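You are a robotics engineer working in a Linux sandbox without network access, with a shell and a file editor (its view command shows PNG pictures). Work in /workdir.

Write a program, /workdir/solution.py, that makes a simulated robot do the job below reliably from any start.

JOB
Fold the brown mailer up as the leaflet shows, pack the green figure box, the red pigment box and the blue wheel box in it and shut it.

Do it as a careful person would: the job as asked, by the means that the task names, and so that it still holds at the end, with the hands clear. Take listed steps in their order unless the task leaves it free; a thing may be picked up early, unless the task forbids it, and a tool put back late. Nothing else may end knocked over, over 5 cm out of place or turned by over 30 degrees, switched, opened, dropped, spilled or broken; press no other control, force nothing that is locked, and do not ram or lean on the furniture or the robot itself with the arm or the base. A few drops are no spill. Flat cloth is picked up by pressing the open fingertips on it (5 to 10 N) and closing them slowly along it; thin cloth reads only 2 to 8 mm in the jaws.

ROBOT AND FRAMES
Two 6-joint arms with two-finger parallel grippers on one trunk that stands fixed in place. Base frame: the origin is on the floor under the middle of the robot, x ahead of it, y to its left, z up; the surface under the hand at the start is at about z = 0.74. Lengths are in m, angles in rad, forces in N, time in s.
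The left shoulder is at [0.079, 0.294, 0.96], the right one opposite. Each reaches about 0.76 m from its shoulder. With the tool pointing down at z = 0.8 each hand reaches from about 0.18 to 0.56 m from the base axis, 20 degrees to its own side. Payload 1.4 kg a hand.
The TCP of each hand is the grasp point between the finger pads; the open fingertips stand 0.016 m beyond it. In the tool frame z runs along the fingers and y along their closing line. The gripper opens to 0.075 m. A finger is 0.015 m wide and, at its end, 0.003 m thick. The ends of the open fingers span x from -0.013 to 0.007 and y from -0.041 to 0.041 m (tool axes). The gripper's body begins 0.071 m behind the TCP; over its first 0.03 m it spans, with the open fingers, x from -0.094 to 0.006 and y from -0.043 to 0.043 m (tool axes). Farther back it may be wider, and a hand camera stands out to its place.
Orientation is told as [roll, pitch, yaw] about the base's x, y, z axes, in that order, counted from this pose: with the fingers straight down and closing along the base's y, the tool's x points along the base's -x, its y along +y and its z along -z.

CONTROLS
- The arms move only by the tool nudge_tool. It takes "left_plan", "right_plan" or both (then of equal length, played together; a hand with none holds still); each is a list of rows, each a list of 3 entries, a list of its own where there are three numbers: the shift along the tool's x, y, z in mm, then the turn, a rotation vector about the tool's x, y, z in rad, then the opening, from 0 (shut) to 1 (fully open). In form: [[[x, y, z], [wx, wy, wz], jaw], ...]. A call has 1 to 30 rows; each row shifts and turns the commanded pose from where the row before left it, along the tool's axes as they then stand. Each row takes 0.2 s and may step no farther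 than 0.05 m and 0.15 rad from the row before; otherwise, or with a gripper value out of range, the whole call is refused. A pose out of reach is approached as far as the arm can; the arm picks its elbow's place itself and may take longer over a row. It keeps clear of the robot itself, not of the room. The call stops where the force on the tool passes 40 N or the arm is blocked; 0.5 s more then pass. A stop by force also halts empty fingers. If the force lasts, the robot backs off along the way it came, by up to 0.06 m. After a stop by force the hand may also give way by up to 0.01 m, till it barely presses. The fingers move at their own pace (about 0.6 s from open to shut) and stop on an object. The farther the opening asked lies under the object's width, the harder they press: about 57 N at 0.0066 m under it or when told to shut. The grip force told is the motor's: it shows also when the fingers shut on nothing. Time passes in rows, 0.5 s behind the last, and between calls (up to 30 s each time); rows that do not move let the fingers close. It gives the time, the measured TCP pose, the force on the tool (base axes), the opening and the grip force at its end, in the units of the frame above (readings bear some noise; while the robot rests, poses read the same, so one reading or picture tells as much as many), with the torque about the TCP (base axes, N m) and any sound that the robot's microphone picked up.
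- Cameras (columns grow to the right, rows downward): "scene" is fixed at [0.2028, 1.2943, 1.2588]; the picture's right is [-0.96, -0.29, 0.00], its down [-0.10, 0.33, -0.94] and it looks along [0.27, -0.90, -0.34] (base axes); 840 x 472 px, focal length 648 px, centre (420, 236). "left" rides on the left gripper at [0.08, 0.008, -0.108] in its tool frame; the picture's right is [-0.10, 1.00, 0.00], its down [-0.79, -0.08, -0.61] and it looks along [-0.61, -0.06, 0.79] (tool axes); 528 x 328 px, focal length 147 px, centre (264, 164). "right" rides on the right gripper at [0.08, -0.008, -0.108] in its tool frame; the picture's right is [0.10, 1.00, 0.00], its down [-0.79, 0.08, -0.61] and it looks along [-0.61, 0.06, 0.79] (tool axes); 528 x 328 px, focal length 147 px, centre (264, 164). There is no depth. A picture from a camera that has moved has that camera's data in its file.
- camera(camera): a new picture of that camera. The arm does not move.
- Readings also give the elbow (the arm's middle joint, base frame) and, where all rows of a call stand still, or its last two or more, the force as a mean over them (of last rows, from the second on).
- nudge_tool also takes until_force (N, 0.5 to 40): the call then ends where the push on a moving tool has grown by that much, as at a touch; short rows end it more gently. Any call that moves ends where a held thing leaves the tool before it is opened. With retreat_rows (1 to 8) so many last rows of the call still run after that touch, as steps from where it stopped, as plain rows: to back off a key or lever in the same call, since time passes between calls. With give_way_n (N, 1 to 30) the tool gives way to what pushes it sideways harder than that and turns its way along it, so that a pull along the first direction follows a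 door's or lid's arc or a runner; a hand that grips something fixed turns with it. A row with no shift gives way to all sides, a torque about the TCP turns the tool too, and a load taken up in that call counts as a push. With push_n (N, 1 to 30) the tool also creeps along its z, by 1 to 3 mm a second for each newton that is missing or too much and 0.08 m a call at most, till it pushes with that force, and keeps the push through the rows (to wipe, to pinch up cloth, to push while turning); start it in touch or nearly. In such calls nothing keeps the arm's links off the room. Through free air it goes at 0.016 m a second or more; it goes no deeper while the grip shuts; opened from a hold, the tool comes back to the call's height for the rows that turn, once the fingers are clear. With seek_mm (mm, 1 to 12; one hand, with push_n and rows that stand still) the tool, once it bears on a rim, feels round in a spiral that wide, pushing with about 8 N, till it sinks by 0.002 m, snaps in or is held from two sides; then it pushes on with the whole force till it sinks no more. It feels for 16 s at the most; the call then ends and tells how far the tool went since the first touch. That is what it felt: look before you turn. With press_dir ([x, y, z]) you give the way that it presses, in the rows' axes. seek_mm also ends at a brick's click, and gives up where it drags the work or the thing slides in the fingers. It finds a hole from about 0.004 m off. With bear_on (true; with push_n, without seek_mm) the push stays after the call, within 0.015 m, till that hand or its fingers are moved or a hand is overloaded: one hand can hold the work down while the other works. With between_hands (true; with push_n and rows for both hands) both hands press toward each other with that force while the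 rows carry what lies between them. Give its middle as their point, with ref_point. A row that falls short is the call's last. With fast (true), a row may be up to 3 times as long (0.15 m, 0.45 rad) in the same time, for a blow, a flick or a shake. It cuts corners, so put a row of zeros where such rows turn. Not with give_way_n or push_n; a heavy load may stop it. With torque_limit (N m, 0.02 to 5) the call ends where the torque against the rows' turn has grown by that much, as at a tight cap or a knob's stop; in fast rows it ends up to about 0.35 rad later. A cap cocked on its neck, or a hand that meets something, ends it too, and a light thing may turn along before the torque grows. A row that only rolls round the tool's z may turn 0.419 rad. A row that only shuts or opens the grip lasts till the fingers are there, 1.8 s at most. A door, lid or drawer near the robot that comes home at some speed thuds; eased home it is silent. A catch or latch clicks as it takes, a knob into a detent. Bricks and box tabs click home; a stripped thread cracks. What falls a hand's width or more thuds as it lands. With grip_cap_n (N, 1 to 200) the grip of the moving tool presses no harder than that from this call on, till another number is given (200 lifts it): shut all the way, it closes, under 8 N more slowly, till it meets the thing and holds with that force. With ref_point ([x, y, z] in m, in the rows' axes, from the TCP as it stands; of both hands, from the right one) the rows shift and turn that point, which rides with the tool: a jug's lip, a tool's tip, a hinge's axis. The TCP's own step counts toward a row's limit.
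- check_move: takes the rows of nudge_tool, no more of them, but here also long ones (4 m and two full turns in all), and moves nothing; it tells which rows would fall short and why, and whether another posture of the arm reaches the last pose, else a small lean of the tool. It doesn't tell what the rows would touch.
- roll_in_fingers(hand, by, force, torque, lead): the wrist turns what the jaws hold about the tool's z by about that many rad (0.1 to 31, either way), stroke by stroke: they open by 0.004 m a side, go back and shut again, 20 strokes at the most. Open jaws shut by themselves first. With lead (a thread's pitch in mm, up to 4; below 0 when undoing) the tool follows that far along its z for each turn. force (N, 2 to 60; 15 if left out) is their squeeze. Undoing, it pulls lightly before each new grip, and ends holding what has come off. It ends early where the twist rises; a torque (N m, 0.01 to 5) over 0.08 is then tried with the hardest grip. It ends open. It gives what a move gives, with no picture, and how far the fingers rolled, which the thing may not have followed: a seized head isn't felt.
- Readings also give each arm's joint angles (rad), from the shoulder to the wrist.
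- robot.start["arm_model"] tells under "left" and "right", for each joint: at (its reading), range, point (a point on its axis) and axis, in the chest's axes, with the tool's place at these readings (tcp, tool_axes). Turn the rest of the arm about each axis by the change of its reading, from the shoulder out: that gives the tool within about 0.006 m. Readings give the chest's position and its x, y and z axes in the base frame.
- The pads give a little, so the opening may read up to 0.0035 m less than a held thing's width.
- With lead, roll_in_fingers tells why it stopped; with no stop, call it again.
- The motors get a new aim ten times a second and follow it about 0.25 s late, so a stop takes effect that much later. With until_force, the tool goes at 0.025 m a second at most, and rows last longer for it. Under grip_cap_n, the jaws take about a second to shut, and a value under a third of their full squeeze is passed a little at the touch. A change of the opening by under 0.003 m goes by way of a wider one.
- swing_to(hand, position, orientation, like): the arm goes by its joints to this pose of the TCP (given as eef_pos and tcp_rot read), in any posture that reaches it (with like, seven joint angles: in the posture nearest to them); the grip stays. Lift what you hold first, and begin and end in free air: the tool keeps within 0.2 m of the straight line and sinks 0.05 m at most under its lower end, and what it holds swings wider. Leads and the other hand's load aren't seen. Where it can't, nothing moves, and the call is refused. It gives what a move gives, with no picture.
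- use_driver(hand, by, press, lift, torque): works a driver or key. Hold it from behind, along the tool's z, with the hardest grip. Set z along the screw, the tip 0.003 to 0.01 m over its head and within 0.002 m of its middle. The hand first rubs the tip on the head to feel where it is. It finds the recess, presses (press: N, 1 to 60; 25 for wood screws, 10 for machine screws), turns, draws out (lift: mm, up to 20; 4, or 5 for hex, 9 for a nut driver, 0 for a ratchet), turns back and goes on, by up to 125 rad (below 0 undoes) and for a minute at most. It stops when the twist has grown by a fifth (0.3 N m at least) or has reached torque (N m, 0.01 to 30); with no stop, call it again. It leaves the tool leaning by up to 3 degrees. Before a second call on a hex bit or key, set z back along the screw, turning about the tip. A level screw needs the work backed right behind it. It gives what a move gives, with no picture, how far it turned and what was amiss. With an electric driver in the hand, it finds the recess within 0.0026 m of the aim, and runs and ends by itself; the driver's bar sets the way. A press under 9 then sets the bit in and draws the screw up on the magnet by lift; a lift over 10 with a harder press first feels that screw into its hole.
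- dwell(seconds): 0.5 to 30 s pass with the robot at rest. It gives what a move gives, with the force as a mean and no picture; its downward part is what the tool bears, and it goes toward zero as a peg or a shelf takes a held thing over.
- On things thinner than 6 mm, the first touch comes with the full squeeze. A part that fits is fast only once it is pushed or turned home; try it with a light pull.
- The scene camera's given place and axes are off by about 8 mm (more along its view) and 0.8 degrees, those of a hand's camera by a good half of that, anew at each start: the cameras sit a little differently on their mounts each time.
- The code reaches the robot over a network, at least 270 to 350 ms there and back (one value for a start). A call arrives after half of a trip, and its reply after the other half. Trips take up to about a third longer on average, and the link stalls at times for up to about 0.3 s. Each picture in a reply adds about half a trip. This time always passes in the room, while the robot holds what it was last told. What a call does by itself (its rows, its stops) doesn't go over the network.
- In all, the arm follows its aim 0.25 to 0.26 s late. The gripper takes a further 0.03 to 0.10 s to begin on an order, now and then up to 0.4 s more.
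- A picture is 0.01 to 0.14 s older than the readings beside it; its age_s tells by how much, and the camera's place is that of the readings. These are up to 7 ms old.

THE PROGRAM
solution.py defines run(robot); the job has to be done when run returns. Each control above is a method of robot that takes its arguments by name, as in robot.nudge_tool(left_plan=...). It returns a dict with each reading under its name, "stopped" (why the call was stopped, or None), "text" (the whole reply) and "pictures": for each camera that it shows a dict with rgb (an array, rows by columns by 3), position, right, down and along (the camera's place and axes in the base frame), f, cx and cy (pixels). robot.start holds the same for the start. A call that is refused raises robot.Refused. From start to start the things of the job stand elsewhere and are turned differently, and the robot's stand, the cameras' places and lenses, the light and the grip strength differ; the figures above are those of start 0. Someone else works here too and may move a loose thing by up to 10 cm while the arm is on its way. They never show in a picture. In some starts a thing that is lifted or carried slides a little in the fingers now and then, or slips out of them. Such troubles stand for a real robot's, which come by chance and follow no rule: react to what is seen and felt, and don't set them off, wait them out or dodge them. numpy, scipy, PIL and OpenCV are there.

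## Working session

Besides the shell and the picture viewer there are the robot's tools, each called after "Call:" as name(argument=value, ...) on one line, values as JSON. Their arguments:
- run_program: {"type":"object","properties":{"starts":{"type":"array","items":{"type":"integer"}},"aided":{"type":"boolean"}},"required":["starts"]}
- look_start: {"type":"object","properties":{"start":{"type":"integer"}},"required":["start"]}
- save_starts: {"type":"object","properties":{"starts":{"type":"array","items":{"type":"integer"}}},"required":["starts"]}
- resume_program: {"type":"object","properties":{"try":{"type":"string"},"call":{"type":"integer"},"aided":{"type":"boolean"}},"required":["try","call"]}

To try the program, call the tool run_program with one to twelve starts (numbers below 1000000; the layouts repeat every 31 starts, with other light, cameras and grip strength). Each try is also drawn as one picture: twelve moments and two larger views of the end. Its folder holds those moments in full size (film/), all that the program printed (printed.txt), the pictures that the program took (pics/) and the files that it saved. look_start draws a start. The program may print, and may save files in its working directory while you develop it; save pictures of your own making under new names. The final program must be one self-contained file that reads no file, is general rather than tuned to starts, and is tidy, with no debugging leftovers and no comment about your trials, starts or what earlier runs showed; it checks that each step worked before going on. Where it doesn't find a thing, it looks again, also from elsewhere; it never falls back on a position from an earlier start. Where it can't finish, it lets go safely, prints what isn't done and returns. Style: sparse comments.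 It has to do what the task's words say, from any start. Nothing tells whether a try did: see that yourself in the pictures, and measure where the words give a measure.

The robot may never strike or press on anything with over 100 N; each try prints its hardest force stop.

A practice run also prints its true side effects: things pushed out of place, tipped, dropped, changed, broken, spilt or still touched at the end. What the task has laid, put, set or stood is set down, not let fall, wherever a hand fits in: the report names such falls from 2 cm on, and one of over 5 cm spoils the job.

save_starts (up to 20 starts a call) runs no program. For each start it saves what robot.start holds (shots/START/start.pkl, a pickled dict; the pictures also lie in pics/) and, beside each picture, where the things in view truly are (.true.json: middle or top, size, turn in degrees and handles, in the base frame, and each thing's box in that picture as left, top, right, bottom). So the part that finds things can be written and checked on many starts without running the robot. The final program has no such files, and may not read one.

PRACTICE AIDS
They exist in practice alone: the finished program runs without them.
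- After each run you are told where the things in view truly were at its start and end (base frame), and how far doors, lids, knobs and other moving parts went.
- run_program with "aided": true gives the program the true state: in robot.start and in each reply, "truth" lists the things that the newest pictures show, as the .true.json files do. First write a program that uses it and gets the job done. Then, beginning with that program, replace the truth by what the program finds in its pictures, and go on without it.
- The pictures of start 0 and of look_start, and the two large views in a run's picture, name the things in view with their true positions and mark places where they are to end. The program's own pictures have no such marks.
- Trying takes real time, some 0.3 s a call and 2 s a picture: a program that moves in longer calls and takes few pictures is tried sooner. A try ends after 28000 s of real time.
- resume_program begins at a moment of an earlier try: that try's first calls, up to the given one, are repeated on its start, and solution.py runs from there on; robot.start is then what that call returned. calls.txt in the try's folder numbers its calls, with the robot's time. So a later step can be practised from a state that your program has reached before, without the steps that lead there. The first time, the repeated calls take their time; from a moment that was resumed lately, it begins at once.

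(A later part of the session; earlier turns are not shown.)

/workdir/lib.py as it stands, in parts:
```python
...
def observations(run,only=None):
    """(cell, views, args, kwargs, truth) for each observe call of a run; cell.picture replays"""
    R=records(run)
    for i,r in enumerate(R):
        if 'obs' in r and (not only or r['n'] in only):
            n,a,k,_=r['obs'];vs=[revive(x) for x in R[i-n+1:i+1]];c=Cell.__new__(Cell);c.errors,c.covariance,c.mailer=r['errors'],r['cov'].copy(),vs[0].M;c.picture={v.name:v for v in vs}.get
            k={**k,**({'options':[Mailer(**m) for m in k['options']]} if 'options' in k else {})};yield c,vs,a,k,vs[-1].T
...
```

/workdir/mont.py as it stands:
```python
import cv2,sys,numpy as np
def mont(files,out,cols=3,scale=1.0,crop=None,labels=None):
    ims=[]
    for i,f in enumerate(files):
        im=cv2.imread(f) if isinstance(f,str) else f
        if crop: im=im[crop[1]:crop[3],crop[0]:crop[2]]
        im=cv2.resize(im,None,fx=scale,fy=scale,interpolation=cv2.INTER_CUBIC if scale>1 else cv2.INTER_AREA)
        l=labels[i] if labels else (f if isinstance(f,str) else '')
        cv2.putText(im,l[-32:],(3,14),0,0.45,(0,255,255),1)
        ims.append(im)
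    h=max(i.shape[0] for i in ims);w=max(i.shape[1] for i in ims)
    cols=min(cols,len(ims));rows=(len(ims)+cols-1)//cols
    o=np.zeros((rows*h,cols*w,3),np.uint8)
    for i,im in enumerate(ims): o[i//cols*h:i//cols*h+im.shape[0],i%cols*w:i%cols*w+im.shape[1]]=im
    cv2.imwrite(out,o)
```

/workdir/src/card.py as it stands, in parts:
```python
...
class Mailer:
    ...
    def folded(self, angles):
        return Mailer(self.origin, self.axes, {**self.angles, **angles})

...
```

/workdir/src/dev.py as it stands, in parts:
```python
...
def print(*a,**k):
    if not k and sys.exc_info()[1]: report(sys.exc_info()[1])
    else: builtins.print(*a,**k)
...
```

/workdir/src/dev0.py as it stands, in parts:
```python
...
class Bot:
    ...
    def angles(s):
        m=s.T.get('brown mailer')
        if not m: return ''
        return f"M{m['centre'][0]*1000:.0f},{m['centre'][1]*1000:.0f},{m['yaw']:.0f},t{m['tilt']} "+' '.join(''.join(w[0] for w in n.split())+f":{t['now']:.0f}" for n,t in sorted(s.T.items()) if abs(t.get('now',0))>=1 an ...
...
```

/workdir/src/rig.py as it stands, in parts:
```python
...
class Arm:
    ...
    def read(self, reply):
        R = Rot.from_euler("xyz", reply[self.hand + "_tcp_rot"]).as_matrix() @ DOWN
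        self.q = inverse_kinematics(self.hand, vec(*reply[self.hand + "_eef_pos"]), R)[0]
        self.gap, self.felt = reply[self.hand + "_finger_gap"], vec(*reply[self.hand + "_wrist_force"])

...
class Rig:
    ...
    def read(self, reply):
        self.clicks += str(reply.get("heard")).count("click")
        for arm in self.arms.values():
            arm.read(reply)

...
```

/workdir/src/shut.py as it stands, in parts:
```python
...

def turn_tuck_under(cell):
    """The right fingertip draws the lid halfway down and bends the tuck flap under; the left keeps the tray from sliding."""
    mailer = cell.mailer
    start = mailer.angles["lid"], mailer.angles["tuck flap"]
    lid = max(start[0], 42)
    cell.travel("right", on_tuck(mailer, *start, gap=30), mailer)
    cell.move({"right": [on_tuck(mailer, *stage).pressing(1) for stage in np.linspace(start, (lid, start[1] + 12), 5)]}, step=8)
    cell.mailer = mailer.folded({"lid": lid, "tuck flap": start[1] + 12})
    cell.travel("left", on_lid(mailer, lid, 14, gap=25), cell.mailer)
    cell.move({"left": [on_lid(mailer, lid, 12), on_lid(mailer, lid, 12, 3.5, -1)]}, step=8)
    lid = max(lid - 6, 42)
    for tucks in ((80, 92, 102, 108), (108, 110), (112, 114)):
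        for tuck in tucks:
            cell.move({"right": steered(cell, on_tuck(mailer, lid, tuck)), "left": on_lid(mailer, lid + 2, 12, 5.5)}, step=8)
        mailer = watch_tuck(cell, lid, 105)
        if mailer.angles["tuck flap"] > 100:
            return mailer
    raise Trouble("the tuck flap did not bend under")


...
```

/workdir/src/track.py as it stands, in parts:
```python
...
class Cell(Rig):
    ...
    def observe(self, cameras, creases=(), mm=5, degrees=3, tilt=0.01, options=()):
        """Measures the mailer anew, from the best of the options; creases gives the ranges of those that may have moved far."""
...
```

```bash
cd /workdir; sed -n 175,376p src/fold.py; ls runs/121_start123
```

```text
def hold_front(cell, hand):
    """Takes the front wall, slides the mailer to the station and stands the wall upright."""
    panel = "front wall"
    mailer = look_from_side(cell, hand, {panel: (30, 80)})
    close_on(cell, hand, panel, pinch(mailer, hand, panel, 65, -104, 62, 1))
    if np.abs((STATION - mailer.place) / (0.008, 0.012, 2.5)).max() > 1:
        carry_to(cell, hand, panel, [Mailer.at(*STATION, mailer.angles)], push=1)
    carry_to(cell, hand, panel, [cell.mailer.folded({panel: 87})], push=6)


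def release_front(cell, hand):
    carry_to(cell, hand, "front wall", [cell.mailer.folded({"front wall": 58})], push=2)
    release(cell, hand)


def ear_stroke(mailer, hand, wall, end, deeper=0):
    """The fingertip's way round the end of an ear and on until the ear is bent so far."""
    ear, standing = f"{hand} {wall} ear", mailer.angles[wall + " wall"]
    stages = {"back": ((-10, 0, 94, 58, 0), (45, 8, 98, 48, 28), (90, 9, 108, 42, 32), (135, 5, 110, 10, 35), (167, -2, 108, 12, 40)),
              "front": ((-10, 0, -101, 38, 25), (90, 0, -101, 30, 28), (167, 0, -101, 22, 20))}[wall]

    def behind(angle, w=144, gap=5):
        nod, v, out, forward = (np.interp(angle, np.transpose(stages)[0], column) for column in np.transpose(stages)[1:])
        state = mailer.folded({ear: angle, wall + " wall": min(standing + nod, 88)})
        push = state.frame(ear)[1][:, 2] * max(angle, 0) / 80 * (gap == 5)
        w -= np.interp(angle, (45, 120), (5 + deeper, 0))
        return within_reach(hand, Pose(state.on(ear, -SIDE[hand] * w, v, -gap), attitude(mailer, hand, out, forward), force=push))

    start = mailer.angles[ear]
    return [behind(start, 180, 20), behind(start, 148, 16)] + [behind(angle) for angle in np.linspace(start, end, 11)]


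def fold_ear(cell, hand, wall, end=167, enough=85):
    ear = f"{hand} {wall} ear"
    mailer = look_from_side(cell, hand, {ear: (-50, 120)})
    for shortfall in (0, 3, 6):
        stroke = ear_stroke(mailer, hand, wall, end, shortfall)
        cell.travel(hand, stroke[0].raised(25), mailer)
        cell.move({hand: stroke + [stroke[-1].raised(0), stroke[-2].backed(55)]}, step=10)
        check_hold(cell, OTHER[hand])
        cell.mailer = mailer.folded({ear: 0.6 * end - 10})
        mailer = look_from_side(cell, hand, {ear: (-20, 110)})
        if mailer.angles[ear] > enough - shortfall:
            return
    raise Trouble(f"the {ear} does not stay folded")


def steer_by_ear(cell, stages, push=0.0, at=NONE):
    """The left hand, on the left back ear, takes the back wall and that ear through these pairs of angles."""
    states = [cell.mailer.folded({"back wall": wall, "left back ear": ear}) for wall, ear in stages]
    return carry_to(cell, "left", "left back ear", states, push, at)


def hold_back(cell):
    """Draws the back wall upright by its half-folded left ear."""
    ear = "left back ear"
    hold_front(cell, "right")
    if cell.mailer.angles[ear] < 40:
        fold_ear(cell, "left", "back", 120, 40)
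    mailer = look_from_side(cell, "left", {"back wall": (45, 95), ear: (20, 120)})
    close_on(cell, "left", ear, pinch(mailer, "left", ear, 114, 84, -35, -1), 70)
    steer_by_ear(cell, [(63, 70), (63, 88), (76, 97), (84, 100)])
    steer_by_ear(cell, [(87, 100)], 14, 0.5 * CAMERA_MOUNT)
    release(cell, "right")
    cell.mailer = cell.mailer.folded({"front wall": 77})


def hook_front(cell):
    """Swings the held ear in until the camera's mount rests on the front wall: one hand then keeps both walls up."""
    handle = "right front ear"
    for tolerance in (4.2, 5.2, 7):
        mailer, unhooked = look_from_side(cell, "right", {"front wall": (55, 85)}), cell.arms["left"].aim
        close_on(cell, "right", handle, pinch(mailer, "right", handle, 126, -106, 87, -1))
        mailer = mailer.folded({"front wall": 88.5})
        carry_to(cell, "right", handle, [mailer], push=6)
        swing = steer_by_ear(cell, [(82, 100), (84, 115), (87, 120)])
        steer_by_ear(cell, [(89.5, 122)], 14, 0.65 * CAMERA_MOUNT)
        release(cell, "right")
        if abs(look_from_side(cell, "right", {"front wall": (70, 92)}).angles["front wall"] - 89.2) < tolerance:
            return
        cell.move({"left": swing[::-1] + [unhooked]}, step=14)
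        cell.mailer = mailer.folded({"front wall": 72})
    raise Trouble("the front wall does not stay upright")


def unhook_front(cell):
    steer_by_ear(cell, [(88, 120), (85, 112), (84, 97)])
    release(cell, "left", 80)
    cell.mailer = cell.mailer.folded({"back wall": 88, "left back ear": 72})
    rest(cell, ["left"])


def side_stroke(mailer, hand):
    """The open hand's way: the inner finger lifts the side wall and rolls it in, the outer one backs it."""
    s, panels = SIDE[hand], [f"{hand} {panel}" for panel in ("outer wall", "wall top", "inner wall")]

    def pose(outer, top, bend, reach, out, forward, gap, push, v=10):
        state = mailer.folded(dict(zip(panels, (outer, top, bend))))
        tip, force = state.on(panels[2], -s * (183 + reach), v, -2), state.frame(panels[2])[1][:, 2] * push
        return within_reach(hand, Pose(tip, attitude(mailer, hand, out, forward), gap / 75, force)).by_finger(s * mailer.axes[:, 0])

    poses = [pose(*stage) for stage in (
        (5, 0, 0, 52, 49, 0, 3, 0), (35, 0, 0, 52, 49, 5, 40, 1), (60, 3, 3, 47, 50, 15, 70, 1), (88, 6, 6, 42, 50, 28, 75, 1.5),
        (90, 25, 10, 43, 45, 36, 75, 3), (90, 48, 15, 46, 35, 42, 75, 3.5), (90, 68, 22, 50, 24, 46, 75, 3.5),
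        (90, 82, 38, 53, 12, 46, 67, 3), (90, 90, 55, 53, 7, 47, 50, 2, 14),
        (90, 88, 72, 47, 5, 51, 31, 0, 22), (90, 74, 106, 43, 1, 51, 9.3, 0, 22))]
    angles = [mailer.angles[panel] for panel in panels]
    if angles[1] + angles[2] > 50:
        curled = pose(*angles, 50, 32, 44, 75, 0)
        return [curled.raised(45), curled, pose(75, *angles[1:], 52, 22, 46, 75, 2)] + poses[-3:]
    return [within_reach(hand, poses[0].but(tip=poses[0].tip + mailer.axes @ (-0.04 * s, 0, 0.018)))] + poses


def raise_side(cell, hand):
    """The other hand tips the mailer so that this one gets a finger under the side wall and bends it up."""
    holder, s, wall = OTHER[hand], SIDE[hand], hand + " outer wall"
    for tilt in (15, 20, 24, None):
        mailer = look_from_side(cell, hand, {wall: (0, 60)})
        if mailer.on(hand + " inner wall", -s * 253, 0)[2] > TABLE + 0.042:
            return
        if tilt is None:
            raise Trouble(f"the {wall} did not come up")
        stroke, holding = side_stroke(mailer, hand), cell.arms[holder].aim
        cell.travel(hand, stroke[0], mailer)
        carry_to(cell, holder, "base", [mailer.tilted("y", tilt * s, (103 * s, 0, 0))], 8, 0.15 * CAMERA_MOUNT)
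        cell.move({hand: [stroke[1], stroke[1].toward(stroke[2], 0.7)]}, step=10)
        cell.move({holder: holding}, step=10)
        cell.mailer = mailer.folded({wall: 27})
        cell.move({hand: [stroke[2], stroke[3], stroke[3].toward(stroke[4], 0.5), stroke[3], stroke[2], stroke[1], stroke[0]]}, step=14)
        check_hold(cell, holder)


def seat_tabs(cell, hand, ajar, shut):
    """Creases the wall's top with the palm, squeezes the tabs over their slots, presses and eases the grip till they slip in."""
    pressed = shut.pressing(20, PALM_EDGE)
    cell.move({hand: [ajar.raised(5)] * 2}, step=7)
    with suppress(cell.robot.Refused):
        cell.anchor(hand)
    cell.move({hand: [ajar.pressing(17, PALM_EDGE)] * 3}, step=7)
    cell.move({hand: [ajar.raised(3)] * 2}, step=7)
    cell.move({hand: [shut] * 5}, step=5)
    cell.move({hand: [pressed] * 3}, step=5)
    with suppress(Trouble):
        cell.move({hand: [pressed] * 5}, grip_cap_n=4)
    cell.move({hand: [cell.arms[hand].aim.but(jaw=0.19)] * 3}, grip_cap_n=200)


def roll_side(cell, hand):
    mailer = look_from_side(cell, hand, {f"{hand} outer wall": (10, 60)})
    *stroke, shut = side_stroke(mailer, hand)
    cell.travel(hand, stroke[0], mailer)
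    cell.mailer = mailer.folded({f"{hand} {panel}": 48 for panel in ("outer wall", "wall top", "inner wall")})
    cell.move({hand: stroke}, step=7)
    cell.clicks, holding = 0, cell.arms[OTHER[hand]].aim
    for lift in (2, 6, 0, 8, -2, 4):
        try:
            seat_tabs(cell, hand, stroke[-1], shut.raised(lift).but(jaw=0.0))
        except Trouble:
            cell.move({OTHER[hand]: holding})
        if cell.clicks:
            cell.mailer = mailer.folded(LOCKED_SIDE[hand])
            cell.locked |= set(LOCKED_SIDE[hand])
            return cell.move({hand: cell.arms[hand].aim.pressing(10, PALM_EDGE)})
    raise Trouble(f"the {hand} wall's tabs did not click home")


def hold_side(cell, hand, place):
    """Grips a finished side wall, slides the mailer to this place and holds it down."""
    mailer = look_from_side(cell, hand, {})
    close_on(cell, hand, hand + " outer wall", finger(mailer, hand, 100, 0, 42, 0, 30), 60)
    carry_to(cell, hand, "base", [Mailer.at(*stop, mailer.angles) for stop in np.linspace(mailer.place, place, 3)], push=2)
    cell.move({hand: cell.arms[hand].aim.pressing(10)})


def build_right_side(cell):
    if "right inner wall" in cell.locked:
        return
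    if cell.mailer.angles["right front ear"] < 86:
        hold_front(cell, "left")
        fold_ear(cell, "right", "front")
        release_front(cell, "left")
    hold_back(cell)
    if cell.mailer.angles["right back ear"] < 86:
        fold_ear(cell, "right", "back")
    raise_side(cell, "right")
    hook_front(cell)
    roll_side(cell, "right")
    unhook_front(cell)
    release(cell, "right", 70)


def build_left_side(cell):
    if "left inner wall" in cell.locked:
        return
    hold_side(cell, "right", LEFT_STATION)
    for wall in ("front", "back"):
        if cell.mailer.angles[f"left {wall} ear"] < 88:
            fold_ear(cell, "left", wall)
    raise_side(cell, "left")
    roll_side(cell, "left")
    for hand in HANDS:
        release(cell, hand, 70)
calls.pkl
calls.txt
film
film.png
log.txt
marks.pkl
pics
printed.txt
solution.py
views.pkl
```

View /workdir/runs/121_start123/film.png

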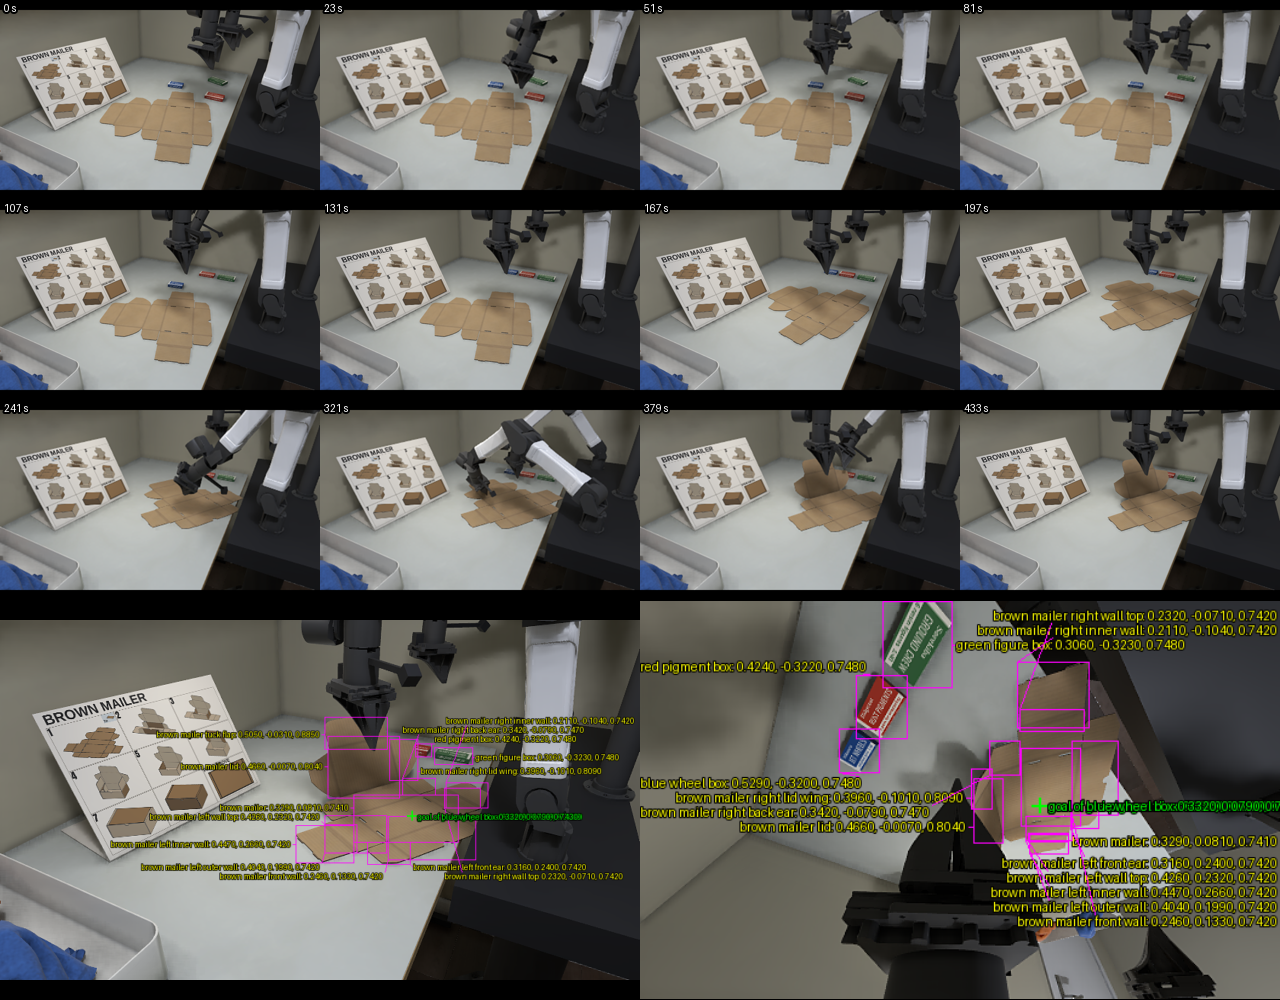

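```bash
cd /workdir && cat > jumps.py <<'E'
import glob,re,numpy as np
for d in sorted(glob.glob('runs/*/log.txt'),key=lambda p:int(p.split('/')[1].split('_')[0])):
    if int(d.split('/')[1].split('_')[0])<85: continue
    last={};step=''
    for l in open(d):
        if l.startswith('=='): step=l.split()[1]
        for k,v in re.findall(r'\b(M|GRE|RED|BLU):(-?\d+,-?\d+)',l):
            v=np.array(eval(v));f=l.split()[0]
            if k in last and np.linalg.norm(v-last[k])>18 and f[:4] not in('drag','carr','pull','star') and not(k!='M' and (' g' in l or 'M:' in l or f[:4] in('pack','clea','move','park'))):
                print(d[5:-8],step,f,k,last[k],v-last[k])
            last[k]=v
E
python jumps.py | tail -70; sed -n 1,239p src/prep.py
```

```text
085_start101 fold_earrb+ fold_ear M [480  68] [ 4 21]
085_start101 roll_sider+ release M [458  76] [31 -4]
085_start104 6 release M [465  54] [ -8 -28]
085_start104 9 lift_off M [415 -12] [38  2]
089_start104  release RED [418 -19] [ 10 -17]
092_start105 roll_sider release M [456  75] [19 -3]
092_start105 hook_front+ hook_front M [466  76] [-26   0]
092_start105 hook_front+ release M [464  67] [19 -6]
092_start105 fold_earrb++ fold_ear M [461  75] [ 4 19]
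092_start105 hook_front++ <lambda> M [456  98] [-29  32]
092_start101 6 release M [480  60] [ -2 -18]
092_start106 roll_sider release M [470  60] [24 -3]
092_start106 fold_earrb+ fold_ear M [463  69] [ 3 18]
092_start106 hook_front+ release M [466  87] [ 2 40]
092_start107 roll_sider release M [460  71] [19 -2]
092_start107 hook_front+ release M [464  72] [10 25]
092_start107 roll_sider+ release M [455  84] [18 -9]
094_start105 roll_sider release M [468  70] [45 -7]
095_start108 roll_sider release M [468  58] [18 -6]
095_start108 hook_front++ hook_front M [469  52] [-19   2]
095_start108 hook_front++ hook_front M [472  40] [-24  14]
095_start106 roll_sider release M [465  65] [18 -5]
095_start106 hook_front++ release M [455  89] [ 0 48]
107_start111 hook_front+ release M [455  60] [14 43]
107_start111 roll_sider+ release M [443  64] [31 -6]
107_start113 roll_sidel <lambda> M [436   9] [-5 34]
107_start113 roll_sidel release M [431  43] [  1 -27]
107_start114 9 release M [395  -3] [-31  37]
119_start116 roll_sider release M [458  49] [-14 -15]
121_start123 3 hold_down M [365  76] [-38   5]
121_start125 take_stock tuck_in M [386  -4] [-23  -3]
121_start125 take_stock let_go M [352  -6] [49  4]


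WORK_PLACE = vec(0.378, 0.068, -127)
WORK_EDGE, PARKING_LINE = -0.262, -0.325
DRAG_STAGES = 7


def within_reach(hand, pose, least=0):
    """The pose, leaning away from the shoulder as far as the reach demands."""
    axis = unit(np.cross(pose.tip - vec(0.06, 0.3 * SIDE[hand], 0), (0, 0, 1)))
    for lean in range(least, 57, 2):
        leant = pose.but(R=turn(axis * np.radians(lean)) @ pose.R)
        if leant.margin(hand) > 0.12:
            break
    return leant


def leaning(hand, point, heading=0.0, least=0):
    return within_reach(hand, Pose(point, rot("z", heading) @ DOWN), least)


def rest(cell, hands=HANDS):
    for hand in hands:
        cell.travel(hand, REST[hand], cell.mailer)


def locate_blank(cell):
    for shift in (None, (0.1, -0.04, 0), (0.04, 0.1, 0.02)):
        for hand in HANDS if shift else ():
            cell.travel(hand, leaning(hand, REST[hand].tip + shift), cell.mailer)
        views = [cell.picture(name) for name in ("scene", *HANDS)]
        cell.expect(find_blank(views), 20, 5)
        if cell.fit(views, (30, 20, 12, 8, 5, 3, 3), learn=True) > 0.6:
            return
    raise Trouble("the flat mailer was not found")


def calibrate(cell, count, seed):
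    """Learns the arms' errors by looking at the flat blank from many postures."""
    random = np.random.default_rng(seed)
    for hand in HANDS:
        side, other, seen = SIDE[hand], arm_points(OTHER[hand], REST[OTHER[hand]]), 0
        for _ in range(500):
            x, y, z, lean, tilt, heading = random.uniform((0.3, 0.0, 0.8, -35, -10, -75), (0.55, 0.18, 0.92, 55, 45, 50))
            pose = Pose(vec(x, 0.6 * cell.mailer.origin[1] + side * y, z),
                        rot("x", -side * lean) @ rot("y", -tilt) @ rot("z", side * heading) @ DOWN, 0.5)
            if pose.margin(hand) > 0.2 and min(clearances(hand, pose, cell.mailer, other).values()) > 45:
                cell.travel(hand, pose, cell.mailer)
                if cell.fit([cell.picture(hand)], (20, 12, 8, 5, 3, 3), learn=True) < 0.6:
                    locate_blank(cell)
                seen += 1
            if seen == count:
                break
        rest(cell, [hand])


def survey(cell):
    for hand in HANDS:
        cell.anchor(hand)
    cell.move(REST)
    locate_blank(cell)
    calibrate(cell, 6, 1)


def locate_boxes(cell, names):
    places = {}
    for x, y in ((0.5, -0.16), (0.34, -0.16), (0.6, -0.05), (0.6, -0.28), (0.45, 0.05), (0.3, -0.3)):
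        cell.travel("right", leaning("right", vec(x, y, 0.93), least=24).but(jaw=1.0), cell.mailer)
        for camera in ("right", "scene"):
            view = cell.picture(camera)
            found = {name: find_box(view, name) for name in names if name not in places}
            places.update({name: place for name, place in found.items() if place is not None})
            if len(places) == len(names):
                return places
    raise Trouble("not found: " + ", ".join(name for name in names if name not in places))


def box_grip(place, tilt, jaw=1.0):
    return Pose(vec(*place[:2], TABLE + 0.005), rot("z", place[2]) @ rot("y", -tilt) @ DOWN, jaw)


def choose_grip(cell, place, tilts):
    """The heading and tilt at which the right hand can take a box across its width, or None."""
    options = []
    for heading in (place[2], place[2] + 180):
        for tilt in tilts:
            pose = box_grip(vec(*place[:2], heading), tilt)
            margin = min(pose.raised(mm).margin("right") for mm in (0, 70))
            room = clearances("right", pose, cell.mailer)
            if margin > 0.07 and room["trunk"] > 20:
                squeeze = max(0, *(-gap if name == "room" else 4 * (8 - gap) for name, gap in room.items() if name != "table"))
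                options.append((abs(tilt) + 2 * squeeze - 40 * min(margin, 0.3), heading, tilt))
    return min(options)[1:] if options else None


def pull_box(cell, place):
    """Draws a box to where it can be gripped, with a fingertip pressed on it."""
    def ease(pose):
        room = clearances("right", pose, cell.mailer)
        return min(300 * pose.margin("right"), room["trunk"], room["room"] + 25, 30) - 10 * pose.R[2, 2]

    top, up = vec(*place[:2], TABLE + 0.019), vec(0, 0, 0.04)
    way = vec(0.4, -0.22, top[2]) - top
    way *= min(1, 0.14 / np.linalg.norm(way))
    points = [top + up, *np.linspace(top, top + way, 4), top + way + up]
    paths = [[leaning("right", point, heading) for point in points] for heading in range(-90, 91, 30)]
    above, *slide, clear = max(paths, key=lambda path: min(map(ease, path)))
    pulling = [pose.but(force=3 * unit(way) - (0, 0, 5)) for pose in slide[1:]]
    cell.travel("right", above, cell.mailer)
    cell.move({"right": [slide[0], slide[0].pressing(5), *pulling, slide[-1], clear]}, step=10)


def pick_box(cell, name, place, tilts):
    """Lifts a box with one of these tilts of the hand, and returns the tilt."""
    width = BOXES[name][1]
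    for _ in range(8):
        grip = choose_grip(cell, place, tilts)
        if grip is None:
            pull_box(cell, place)
            place = locate_boxes(cell, [name])[name]
            continue
        heading, tilt = grip
        cell.travel("right", box_grip(vec(*place[:2], heading), tilt).raised(65), cell.mailer)
        near = find_box(cell.picture("right"), name)
        if near is None:
            near = locate_boxes(cell, [name])[name]
            cell.travel("right", box_grip(vec(*place[:2], heading), tilt).raised(65), cell.mailer)
        near[2] = heading + (near[2] - heading + 90) % 180 - 90
        pose = box_grip(near, tilt)
        if np.linalg.norm((near - place)[:2]) > 0.02 or abs(near[2] - heading) > 15 or pose.margin("right") < 0.04:
            place = near
            continue
        shut = pose.but(jaw=(width - 9) / 75)
        cell.move({"right": [pose.raised(25), pose, pose, shut, shut, shut, shut.raised(50)]}, step=12)
        if holds_box(cell, name):
            cell.picked_at = shut
            return tilt
        cell.move({"right": [shut, pose, pose, pose.raised(60)]}, step=12)
        place = locate_boxes(cell, [name])[name]
    raise Trouble(f"the {name} could not be picked up")


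def holds_box(cell, name):
    return -5 < cell.arms["right"].gap * 1000 - BOXES[name][1] < 4


def parking_place(name, places, nearest):
    """A free place for a box beside the work area."""
    def gap(place):
        own = np.float32(footprint(place, vec(*BOXES[name]) + (0, 30)) * 1000)
        rims = [np.linspace(a, b, 8) for other in places if other != name
                for corners in [footprint(places[other], vec(*BOXES[other]) + (0, 30)) * 1000] for a in corners for b in corners]
        return min(-cv2.pointPolygonTest(own, tuple(point), True) for point in np.vstack(rims))

    options = [vec(x, PARKING_LINE, 0) for x in np.arange(nearest + BOXES[name][0] / 2000, 0.67, 0.01)]
    return max(options, key=lambda place: min(gap(place), 10) - 10 * place[0])


def clear_boxes(cell):
    """Moves the boxes out of the area that the folding needs."""
    for _ in range(7):
        places = locate_boxes(cell, BOXES)
        outlines = {name: footprint(places[name], BOXES[name]) for name in BOXES}
        waiting = [name for name in BOXES if outlines[name][:, 1].max() > WORK_EDGE]
        if not waiting:
            return
        name = min(waiting, key=lambda name: np.linalg.norm(places[name][:2] - (0.35, -0.35)))
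        nearest = np.clip(min(outline[:, 0].min() for outline in outlines.values()), 0.26, 0.31)
        goal = parking_place(name, places, nearest)
        tilts = [tilt for tilt in range(-20, 41, 10) if min(box_grip(goal, tilt).raised(mm).margin("right") for mm in (0, 60)) > 0.07]
        tilt = pick_box(cell, name, places[name], tilts)
        down, free = box_grip(goal, tilt, cell.arms["right"].aim.jaw), box_grip(goal, tilt)
        cell.travel("right", down.raised(50), cell.mailer)
        cell.move({"right": [down, down, free, free, free.raised(60)] if holds_box(cell, name) else free.raised(60)}, step=12)


def drag_paths(cell, goal):
    """For two fingertips pressed on the blank: their poses while it slides to the goal, or None."""
    stages = [Mailer.at(*place) for place in np.linspace(cell.mailer.place, goal, DRAG_STAGES)]
    swing = np.linspace(-0.5, 0.5, DRAG_STAGES) * (goal[2] - cell.mailer.place[2])
    spots = [(u, v) for u in (-70, 0, 70) for v in range(-100, 281, 48)] + [(u, v) for u in (-220, -140, 140, 220) for v in (-30, 30)]
    options = {hand: [] for hand in HANDS}
    for hand in HANDS:
        for spot in spots:
            points = np.array([stage.point(*spot, 4) for stage in stages])
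            if points[:, 0].min() > 0.335 and np.linalg.norm(points[:, :2] - (0.06, 0.3 * SIDE[hand]), axis=1).max() < 0.585:
                options[hand].append(points)
    middle = np.array([stage.point(0, 60, 4) for stage in stages])
    pairs = [(np.linalg.norm((a + b) / 2 - middle, axis=1).max() - 2 * min((a - b)[:, 1].min(), 0.22), i, j)
             for i, a in enumerate(options["left"]) for j, b in enumerate(options["right"]) if (a - b)[:, 1].min() > 0.13]
    for _, *chosen in sorted(pairs)[:5]:
        paths = {hand: [leaning(hand, point, heading, 15) for point, heading in zip(options[hand][i], swing)]
                 for hand, i in zip(HANDS, chosen)}
        if all(clearances("left", a, cell.mailer, arm_points("right", b))["other arm"] > 15 for a, b in zip(*paths.values())):
            return paths
    return None


def strained(cell):
    return any(np.linalg.norm(arm.felt) > 22 for arm in cell.arms.values())


def drag(cell, paths, push=7):
    """Slides the blank along under two fingertips, and stops early if one of them digs in."""
    press = vec(0, 0, -push)
    for hand in HANDS:
        cell.travel(hand, paths[hand][0].raised(30), cell.mailer)
    cell.move({hand: [path[0], path[0].but(force=press)] for hand, path in paths.items()}, step=10)
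    for i in range(1, DRAG_STAGES):
        cell.move({hand: path[i].but(force=press + 0.6 * push * unit(path[i].tip - path[i - 1].tip + 1e-9))
                   for hand, path in paths.items()}, step=10)
        if strained(cell):
            break
    for _ in range(3):
        lags = {hand: np.clip(paths[hand][i].tip - arm.pose.tip, -0.012, 0.012) * (1, 1, 0) for hand, arm in cell.arms.items()}
        if max(map(np.linalg.norm, lags.values())) > 0.004 and not strained(cell):
            cell.move({hand: arm.aim.but(tip=arm.aim.tip + lags[hand]) for hand, arm in cell.arms.items()}, step=5)
    cell.move({hand: [cell.arms[hand].pose.but(force=press, jaw=0.0), path[i].raised(10), path[i].raised(70)]
               for hand, path in paths.items()}, step=15)


def place_blank(cell):
    """Slides and turns the flat blank to the work place; wide turns are made further left, away from the boxes."""
    for _ in range(20):
        rest(cell)
        locate_blank(cell)
        place = cell.mailer.place
        way = WORK_PLACE - place
        way[2] = (way[2] + 200) % 360 - 200
        if np.linalg.norm(way[:2]) < 0.012 and abs(way[2]) < 3.5:
            return calibrate(cell, 9, 2)
        if abs(way[2]) > 50:
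            way[2] = np.sign(way[2]) * 45
            way[:2] = vec(0.44, 0.09) - Mailer.at(*place[:2], place[2] + way[2]).point(0, 70, 0)[:2]
        paths = next(filter(None, (drag_paths(cell, place + way * share) for share in (1, 0.7, 0.45, 0.25))), None)
        if paths is None:
            raise Trouble("the mailer is out of reach")
        drag(cell, paths)
    raise Trouble("the mailer would not slide into place")
```

```bash
cd /workdir; for d in runs/119_start11[6-9] runs/119_start12[01]; do echo $d; sed -n '/^== 9/,$p' $d/log.txt | grep -E '^(turn_tuck|tuck_in| est)' | head -13 | sed -E 's/ (GRE|RED|BLU):[-0-9,]+//g; s/ (lwt|liw|rwt|riw)[-+:][0-9]+//g; s/^turn_tuck_un/t/; s/ [LR]-?[0-9]+,-?[0-9]+,[0-9]+//g; s/ e[-0-9,]+//g; s/^tuck_in/i/' | tr '\n' '|'; echo; done; cat lib.py ev.py
```

```text
runs/119_start116
 est-true -2.4,13.2,2.4 l-8 s0.69|t F0,-0,1 g0.8 l:40 tf:70|t F-1,2,3 bw:88 l:35 tf:73|t F-0,4,2 F-1,-2,3 g0.8 bw:91 tf:88 M:417,-13,-93,0|t F0,6,2 F2,-2,4 g0.8 l:30 tf:102|t F0,4,3 F2,-2,3 g0.8 tf:112|t F0,5,2 F1,-2,3 g0.8 tf:116| est-true -1.4,12.1,2.5 s0.59|i F2,5,2 F-0,0,1 g0.8 tf:114 M:411,-12,-92,0|i F-0,5,3 F1,-1,1 g0.8 l:44|i F-0,4,4 F-1,-2,1 g0.8 l:51|i F1,3,3 F-1,-2,0 g0.8 l:58| est-true -4.2,9.7,2.2 s0.65|
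runs/119_start117
 est-true -0.0,-1.4,-1.0 l-7 s0.69|t F-0,0,2 l:40 tf:72|t F-1,5,3 |t F-1,3,2 F1,-1,2 bw:91 tf:85 M:423,1,-90,0|t F0,3,3 F2,-2,3 l:32 tf:101|t F0,5,3 F2,-2,4 tf:110|t F-1,4,3 F1,-2,3 l:34 tf:114| est-true -2.9,-1.8,-0.7 l+9 s0.52|i F0,5,3 F1,-2,2 l:42 tf:109|i F-0,4,3 F-0,-2,2 l:52 tf:106|i F1,4,4 F1,-4,1 l:57|i F1,3,4 F0,-2,-0 l:61| est-true -2.8,-3.3,-0.9 tf-8 s0.62|
runs/119_start118
 est-true -6.9,-2.8,-1.4 l-7 s0.74|t F-1,1,1 l:43 tf:67|t F0,2,3 bw:87 l:40|t F-0,3,4 F1,-1,2 bw:91 tf:78|t F0,5,4 F2,-2,3 l:36 tf:95|t F-1,4,4 F3,-3,3 tf:105|t F0,5,3 F3,-2,3 tf:110| est-true -7.7,-3.0,-0.7 s0.57|i F0,4,3 F2,-2,2 l:42|i F-0,4,4 F0,-3,2 l:53 tf:107|i F1,5,4 F0,-3,-1 l:58|i F-1,3,5 F0,-2,-1 l:64| est-true -9.0,-4.7,-1.2 tf+6 s0.70|
runs/119_start119
 est-true -1.1,-7.4,-1.0 l-8 s0.70|t F-1,3,1 l:44 tf:67|t F-0,2,3 |t F-0,2,3 F-0,-1,0 bw:91 tf:80 M:425,5,-90,0|t F-0,5,3 F2,-3,3 l:35 tf:97|t F0,4,3 F2,-2,4 tf:107|t F-0,3,3 F2,-1,3 tf:112| est-true -1.9,-7.3,-0.6 s0.63|i F-1,3,2 F-1,-2,2 l:44|i F1,3,4 F-1,-3,1 l:53 tf:108|i F-0,3,4 F-1,-3,1 l:58|i F1,4,5 F-1,-2,0 l:64 tf:110| est-true -3.0,-9.0,-0.6 s0.67|
runs/119_start120
 est-true -4.9,0.0,-0.2 l-8 llw+5 s0.71|t F-1,0,1 l:39 tf:71|t F-0,3,4 l:37|t F0,3,2 F0,-2,2 bw:91 l:33 tf:89 M:425,-1,-90,0|t F0,3,2 F1,-2,2 l:26 tf:102|t F-1,4,3 F-1,-1,2 tf:109|t F-1,3,2 F-1,-2,3 l:29 tf:113| est-true -5.5,-1.2,-0.2 s0.59|i F1,4,1 F-2,-0,1 l:27 tf:120 M:413,-4,-86,0|i F0,3,2 F0,-2,3 l:34 tf:124|i F-0,2,3 F0,-2,2 l:45|i F-0,4,3 F-0,-1,0 l:56| est-true -8.0,-2.6,-0.7 s0.63|
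runs/119_start121
 est-true -6.8,-6.9,-2.1 l-7 s0.72|t F-1,2,1 l:44 tf:66|t F0,4,2 |t F-0,4,4 F2,-2,2 bw:90 tf:78|t F-0,4,4 F3,-3,4 l:37 tf:98|t F-0,4,3 F2,-3,4 tf:109|t F-0,3,4 F2,-3,4 tf:114| est-true -8.1,-6.9,-1.7 s0.59|i F0,4,2 F1,-2,2 l:46|i F-0,2,4 F0,-2,2 l:54 tf:111|i F-0,3,4 F1,-2,0 l:60|i F0,4,4 F0,-3,-1 l:66| est-true -8.9,-9.3,-1.7 tf-10 s0.67|
import sys;sys.path.insert(0,"/workdir")
for f in open('/workdir/parts').read().split(): exec(compile(open(f'/workdir/src/{f}.py').read(),f'/workdir/src/{f}.py','exec'))
import pickle,glob,time,top
from mont import mont
np.set_printoptions(suppress=True,linewidth=190,precision=1)
def draw(v,M,reach=3,sc=1):
    im=v.rgb[...,::-1].copy();im[v.hidden>0]=im[v.hidden>0]//2+np.uint8([60,0,0]);im=cv2.resize(im,None,fx=sc,fy=sc);F=M.frames()
    pa,fl,px,out,w=match_edges(v,F,reach)
    for q,k in zip(v.project(carry(F,pa,fl)),w): cv2.circle(im,tuple(np.int32(((q+.5)*sc-.5)*8)),8,(0,255,0) if k else (0,0,255),-1,16,3)
    return im
class Shot:
    def __init__(s,n): s.start=top.start(n)
    def camera(s,camera): return s.start
def truecam(c,v,M):
    c.expect(M,.01,.01);c.fit([v],(30,20,12,8,5,3,3));return c.support
def rundir(run): return glob.glob(f'/workdir/runs/{run}*')[0]
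def records(run): return pickle.load(open(rundir(run)+'/views.pkl','rb'))
def revive(r):
    v=View.__new__(View);v.__dict__.update(r['v']);v.log=np.log(cv2.GaussianBlur(v.rgb.astype(np.float32),(0,0),.6)+6);v.hidden=np.zeros(v.rgb.shape[:2],np.uint8)
    for h,p in r['arms'].items(): v.hide_arm(h,Pose(*p))
    v.balance();m=r['T']['brown mailer'];v.T=Mailer.at(*m['centre'][:2],m['yaw'],{n:t['now'] for n,t in r['T'].items() if 'now' in t});v.M=r['M'] and Mailer(*r['M']);v.r=r;return v
def judge(M,h,p,o=None,ign=()):
    """worst of margin*100 and clearances"""
    if p.margin(h)<0: return round(p.margin(h)*100)-20,'reach'
    d=clearances(h,p,M,o and arm_points(OTHER[h],o));d={k:v for k,v in d.items() if not any(i in k for i in ign)};d['reach']=p.margin(h)*100;k=min(d,key=d.get);return round(d[k]),(''.join(w[0] for w in k.split()) if ' ' in k else k)
def observations(run,only=None):
    """(cell, views, args, kwargs, truth) for each observe call of a run; cell.picture replays"""
    R=records(run)
    for i,r in enumerate(R):
        if 'obs' in r and (not only or r['n'] in only):
            n,a,k,_=r['obs'];vs=[revive(x) for x in R[i-n+1:i+1]];c=Cell.__new__(Cell);c.errors,c.covariance,c.mailer=r['errors'],r['cov'].copy(),vs[0].M;c.picture={v.name:v for v in vs}.get
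            k={**k,**({'options':[Mailer(**m) for m in k['options']]} if 'options' in k else {})};yield c,vs,a,k,vs[-1].T
def tilt(M): return np.degrees(np.arccos(min(1,M.axes[2,2])))
def ang(M): return ' '.join(f"{''.join(w[0] for w in n.split())}:{a:.0f}" for n,a in M.angles.items() if abs(a)>3)
PN='hand wrist motor fore f1 f2 f3 f4 palm stalk cam'.split()
def near(a,b,n=1):
    """closest parts of left pose a and right pose b"""
    return sorted((round((cdist(x,y).min()-r-s)*1e3),PN[i],PN[j]) for i,(x,r) in enumerate(arm_parts('left',a)) for j,(y,s) in enumerate(arm_parts('right',b)))[:n]
def commanded(h,p):
    A=Arm(h);A.aim=p;A.command=(p.tip,p.R);A.row_to(p);return Pose(A.command[0]+A.command[1]@TIP,A.command[1],p.jaw)
def state(run,m):
    st=pickle.loads(pickle.load(open(rundir(run)+'/marks.pkl','rb'))[m][1]);return Mailer(*st['M']),{h:Pose(*a['aim']) for h,a in st['arms'].items()}
def top3(M,h,p,o=None,n=4):
    d=clearances(h,p,M,o and arm_points(OTHER[h],o));return ' '.join(f"{''.join(w[0] for w in k.split()) if ' ' in k else k[:3]}:{d[k]:.0f}" for k in sorted(d,key=d.get)[:n])+f' m{p.margin(h):.2f}'
import os;os.environ["OMP_NUM_THREADS"]="1"
exec(open('/workdir/lib.py').read())
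from multiprocessing import Pool
def one(d):
    o=[]
    for c,vs,a,k,T in observations(d):
        r=vs[-1].r
        if FN and r['obs'][3] not in FN: continue
        c.locked=r.get('locked',set());c.holds={};cr=a[0] if a else {}
        try: M=c.observe([v.name for v in vs],*a,**k)
        except Trouble: o.append(f"{r['n']}:LOST");continue
        seen={n for v in vs for n in v.r['seen']}
        bad=[f"{''.join(w[0] for w in n.split())}{x:.0f}{M.angles[n]-x:+.0f}" for n,x in T.angles.items() if n in seen and n in cr and abs(M.angles[n]-x)>TOL]
        if bad or c.support<.65: o.append(f"{r['n']}:{r['obs'][3][:8]} {' '.join(bad)} s{c.support:.2f}")
    return d+' '+'; '.join(o)
FN=sys.argv[2].split(',') if len(sys.argv)>2 and sys.argv[2] else None;TOL=float(sys.argv[3]) if len(sys.argv)>3 else 4
print(*Pool(2).map(one,[d[5:] for r in sys.argv[1].split(',') for d in sorted(glob.glob(f'runs/{r}*'))]),sep='\n')
```

```bash
cd /workdir && cat > evtuck.py <<'E'
import os;os.environ["OMP_NUM_THREADS"]="1"
exec(open('/workdir/lib.py').read())
from multiprocessing import Pool
def one(d):
    o=[]
    for c,vs,a,k,T in observations(d):
        r=vs[-1].r
        if r['obs'][3]!='watch_tuck': continue
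        c.locked=r.get('locked',set());c.holds={};M0=c.mailer;cov=c.covariance.copy();s=f"{d} {r['n']} l{T.angles['lid']:.0f} t{T.angles['tuck flap']:.0f}:"
        first=M0.angles['lid']<60
        opts=[M0.folded({'lid':l,'tuck flap':t}) for l,t in (((26,118),(34,112),(42,106)) if first else ((50,120),(58,112),(65,106)))]
        for cams,kk,aa in ((['left','right','scene'],k,a),(['right','scene'],k,a),(['right','scene'],dict(mm=8,options=opts),({},))):
            c.mailer=M0;c.covariance=cov.copy()
            try: M=c.observe(cams,*aa,**kk);s+=f" | {M.angles['lid']-T.angles['lid']:+3.0f} {M.angles['tuck flap']-T.angles['tuck flap']:+3.0f} s{c.support:.2f}"
            except Trouble: s+=' | LOST'
        o.append(s)
    return '\n'.join(o)
print(*filter(None,Pool(2).map(one,[d[5:] for r in sys.argv[1].split(',') for d in sorted(glob.glob(f'runs/{r}*'))])),sep='\n')
E
time python evtuck.py 119,121
```

```text
119_start116 467 l31 t117: |  +4  -1 s0.59 |  +4  -2 s0.61 |  +4  -3 s0.60
119_start116 474 l58 t115: |  +3  -1 s0.65 |  +3  -1 s0.63 |  +3  -3 s0.62
119_start117 447 l34 t114: |  +9  +4 s0.52 |  +4  -1 s0.61 |  +4  -2 s0.61
119_start117 454 l61 t107: |  +3  -8 s0.62 |  +3  -2 s0.65 |  +3  -2 s0.62
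119_start118 456 l36 t110: |  +4  -4 s0.57 |  +4  -3 s0.61 |  +4  -2 s0.59
119_start118 463 l64 t107: |  +2  +6 s0.70 |  +2  +7 s0.70 |  +1  -1 s0.69
119_start119 419 l37 t112: |  +4  -2 s0.63 |  +4  -2 s0.63 |  +4  -3 s0.63
119_start119 426 l64 t110: |  +4  -1 s0.67 |  +4  -5 s0.67 |  +3  -5 s0.67
119_start120 623 l29 t113: |  +4  -0 s0.59 |  +4  -1 s0.61 |  +4  -0 s0.60
119_start120 630 l56 t123: |  +3  -3 s0.63 |  +3  -2 s0.65 |  +3  -3 s0.65
119_start121 455 l38 t114: |  +3  -1 s0.59 |  +3  -1 s0.62 |  +3  -1 s0.61
119_start121 462 l66 t110: |  +2 -10 s0.67 |  +2  -8 s0.66 |  +2  -7 s0.65
121_start125 554 l32 t116: |  +3 -43 s0.58 |  +4  -1 s0.62 |  +4  -1 s0.62
121_start125 559 l29 t115: |  +2 -22 s0.55 |  +3  +5 s0.57 |  +3  +2 s0.59
121_start125 564 l26 t120: |  +2 -80 s0.57 |  +3  +4 s0.61 |  +3  +1 s0.60
121_start125 595 l25 t122: |  +4  -4 s0.60 |  +3  +2 s0.61 | +17 -21 s0.50
121_start125 602 l47 t134: |  +6 -28 s0.58 |  +3  -4 s0.60 | +14 -32 s0.57
121_start129 501 l33 t114: |  +4  -3 s0.60 |  +3  -1 s0.61 |  +4  -3 s0.62
121_start129 508 l62 t108: |  +3  -1 s0.66 |  +3  -1 s0.64 |  +3  -2 s0.65
real	1m13.578s
user	2m6.390s
sys	0m1.823s
```

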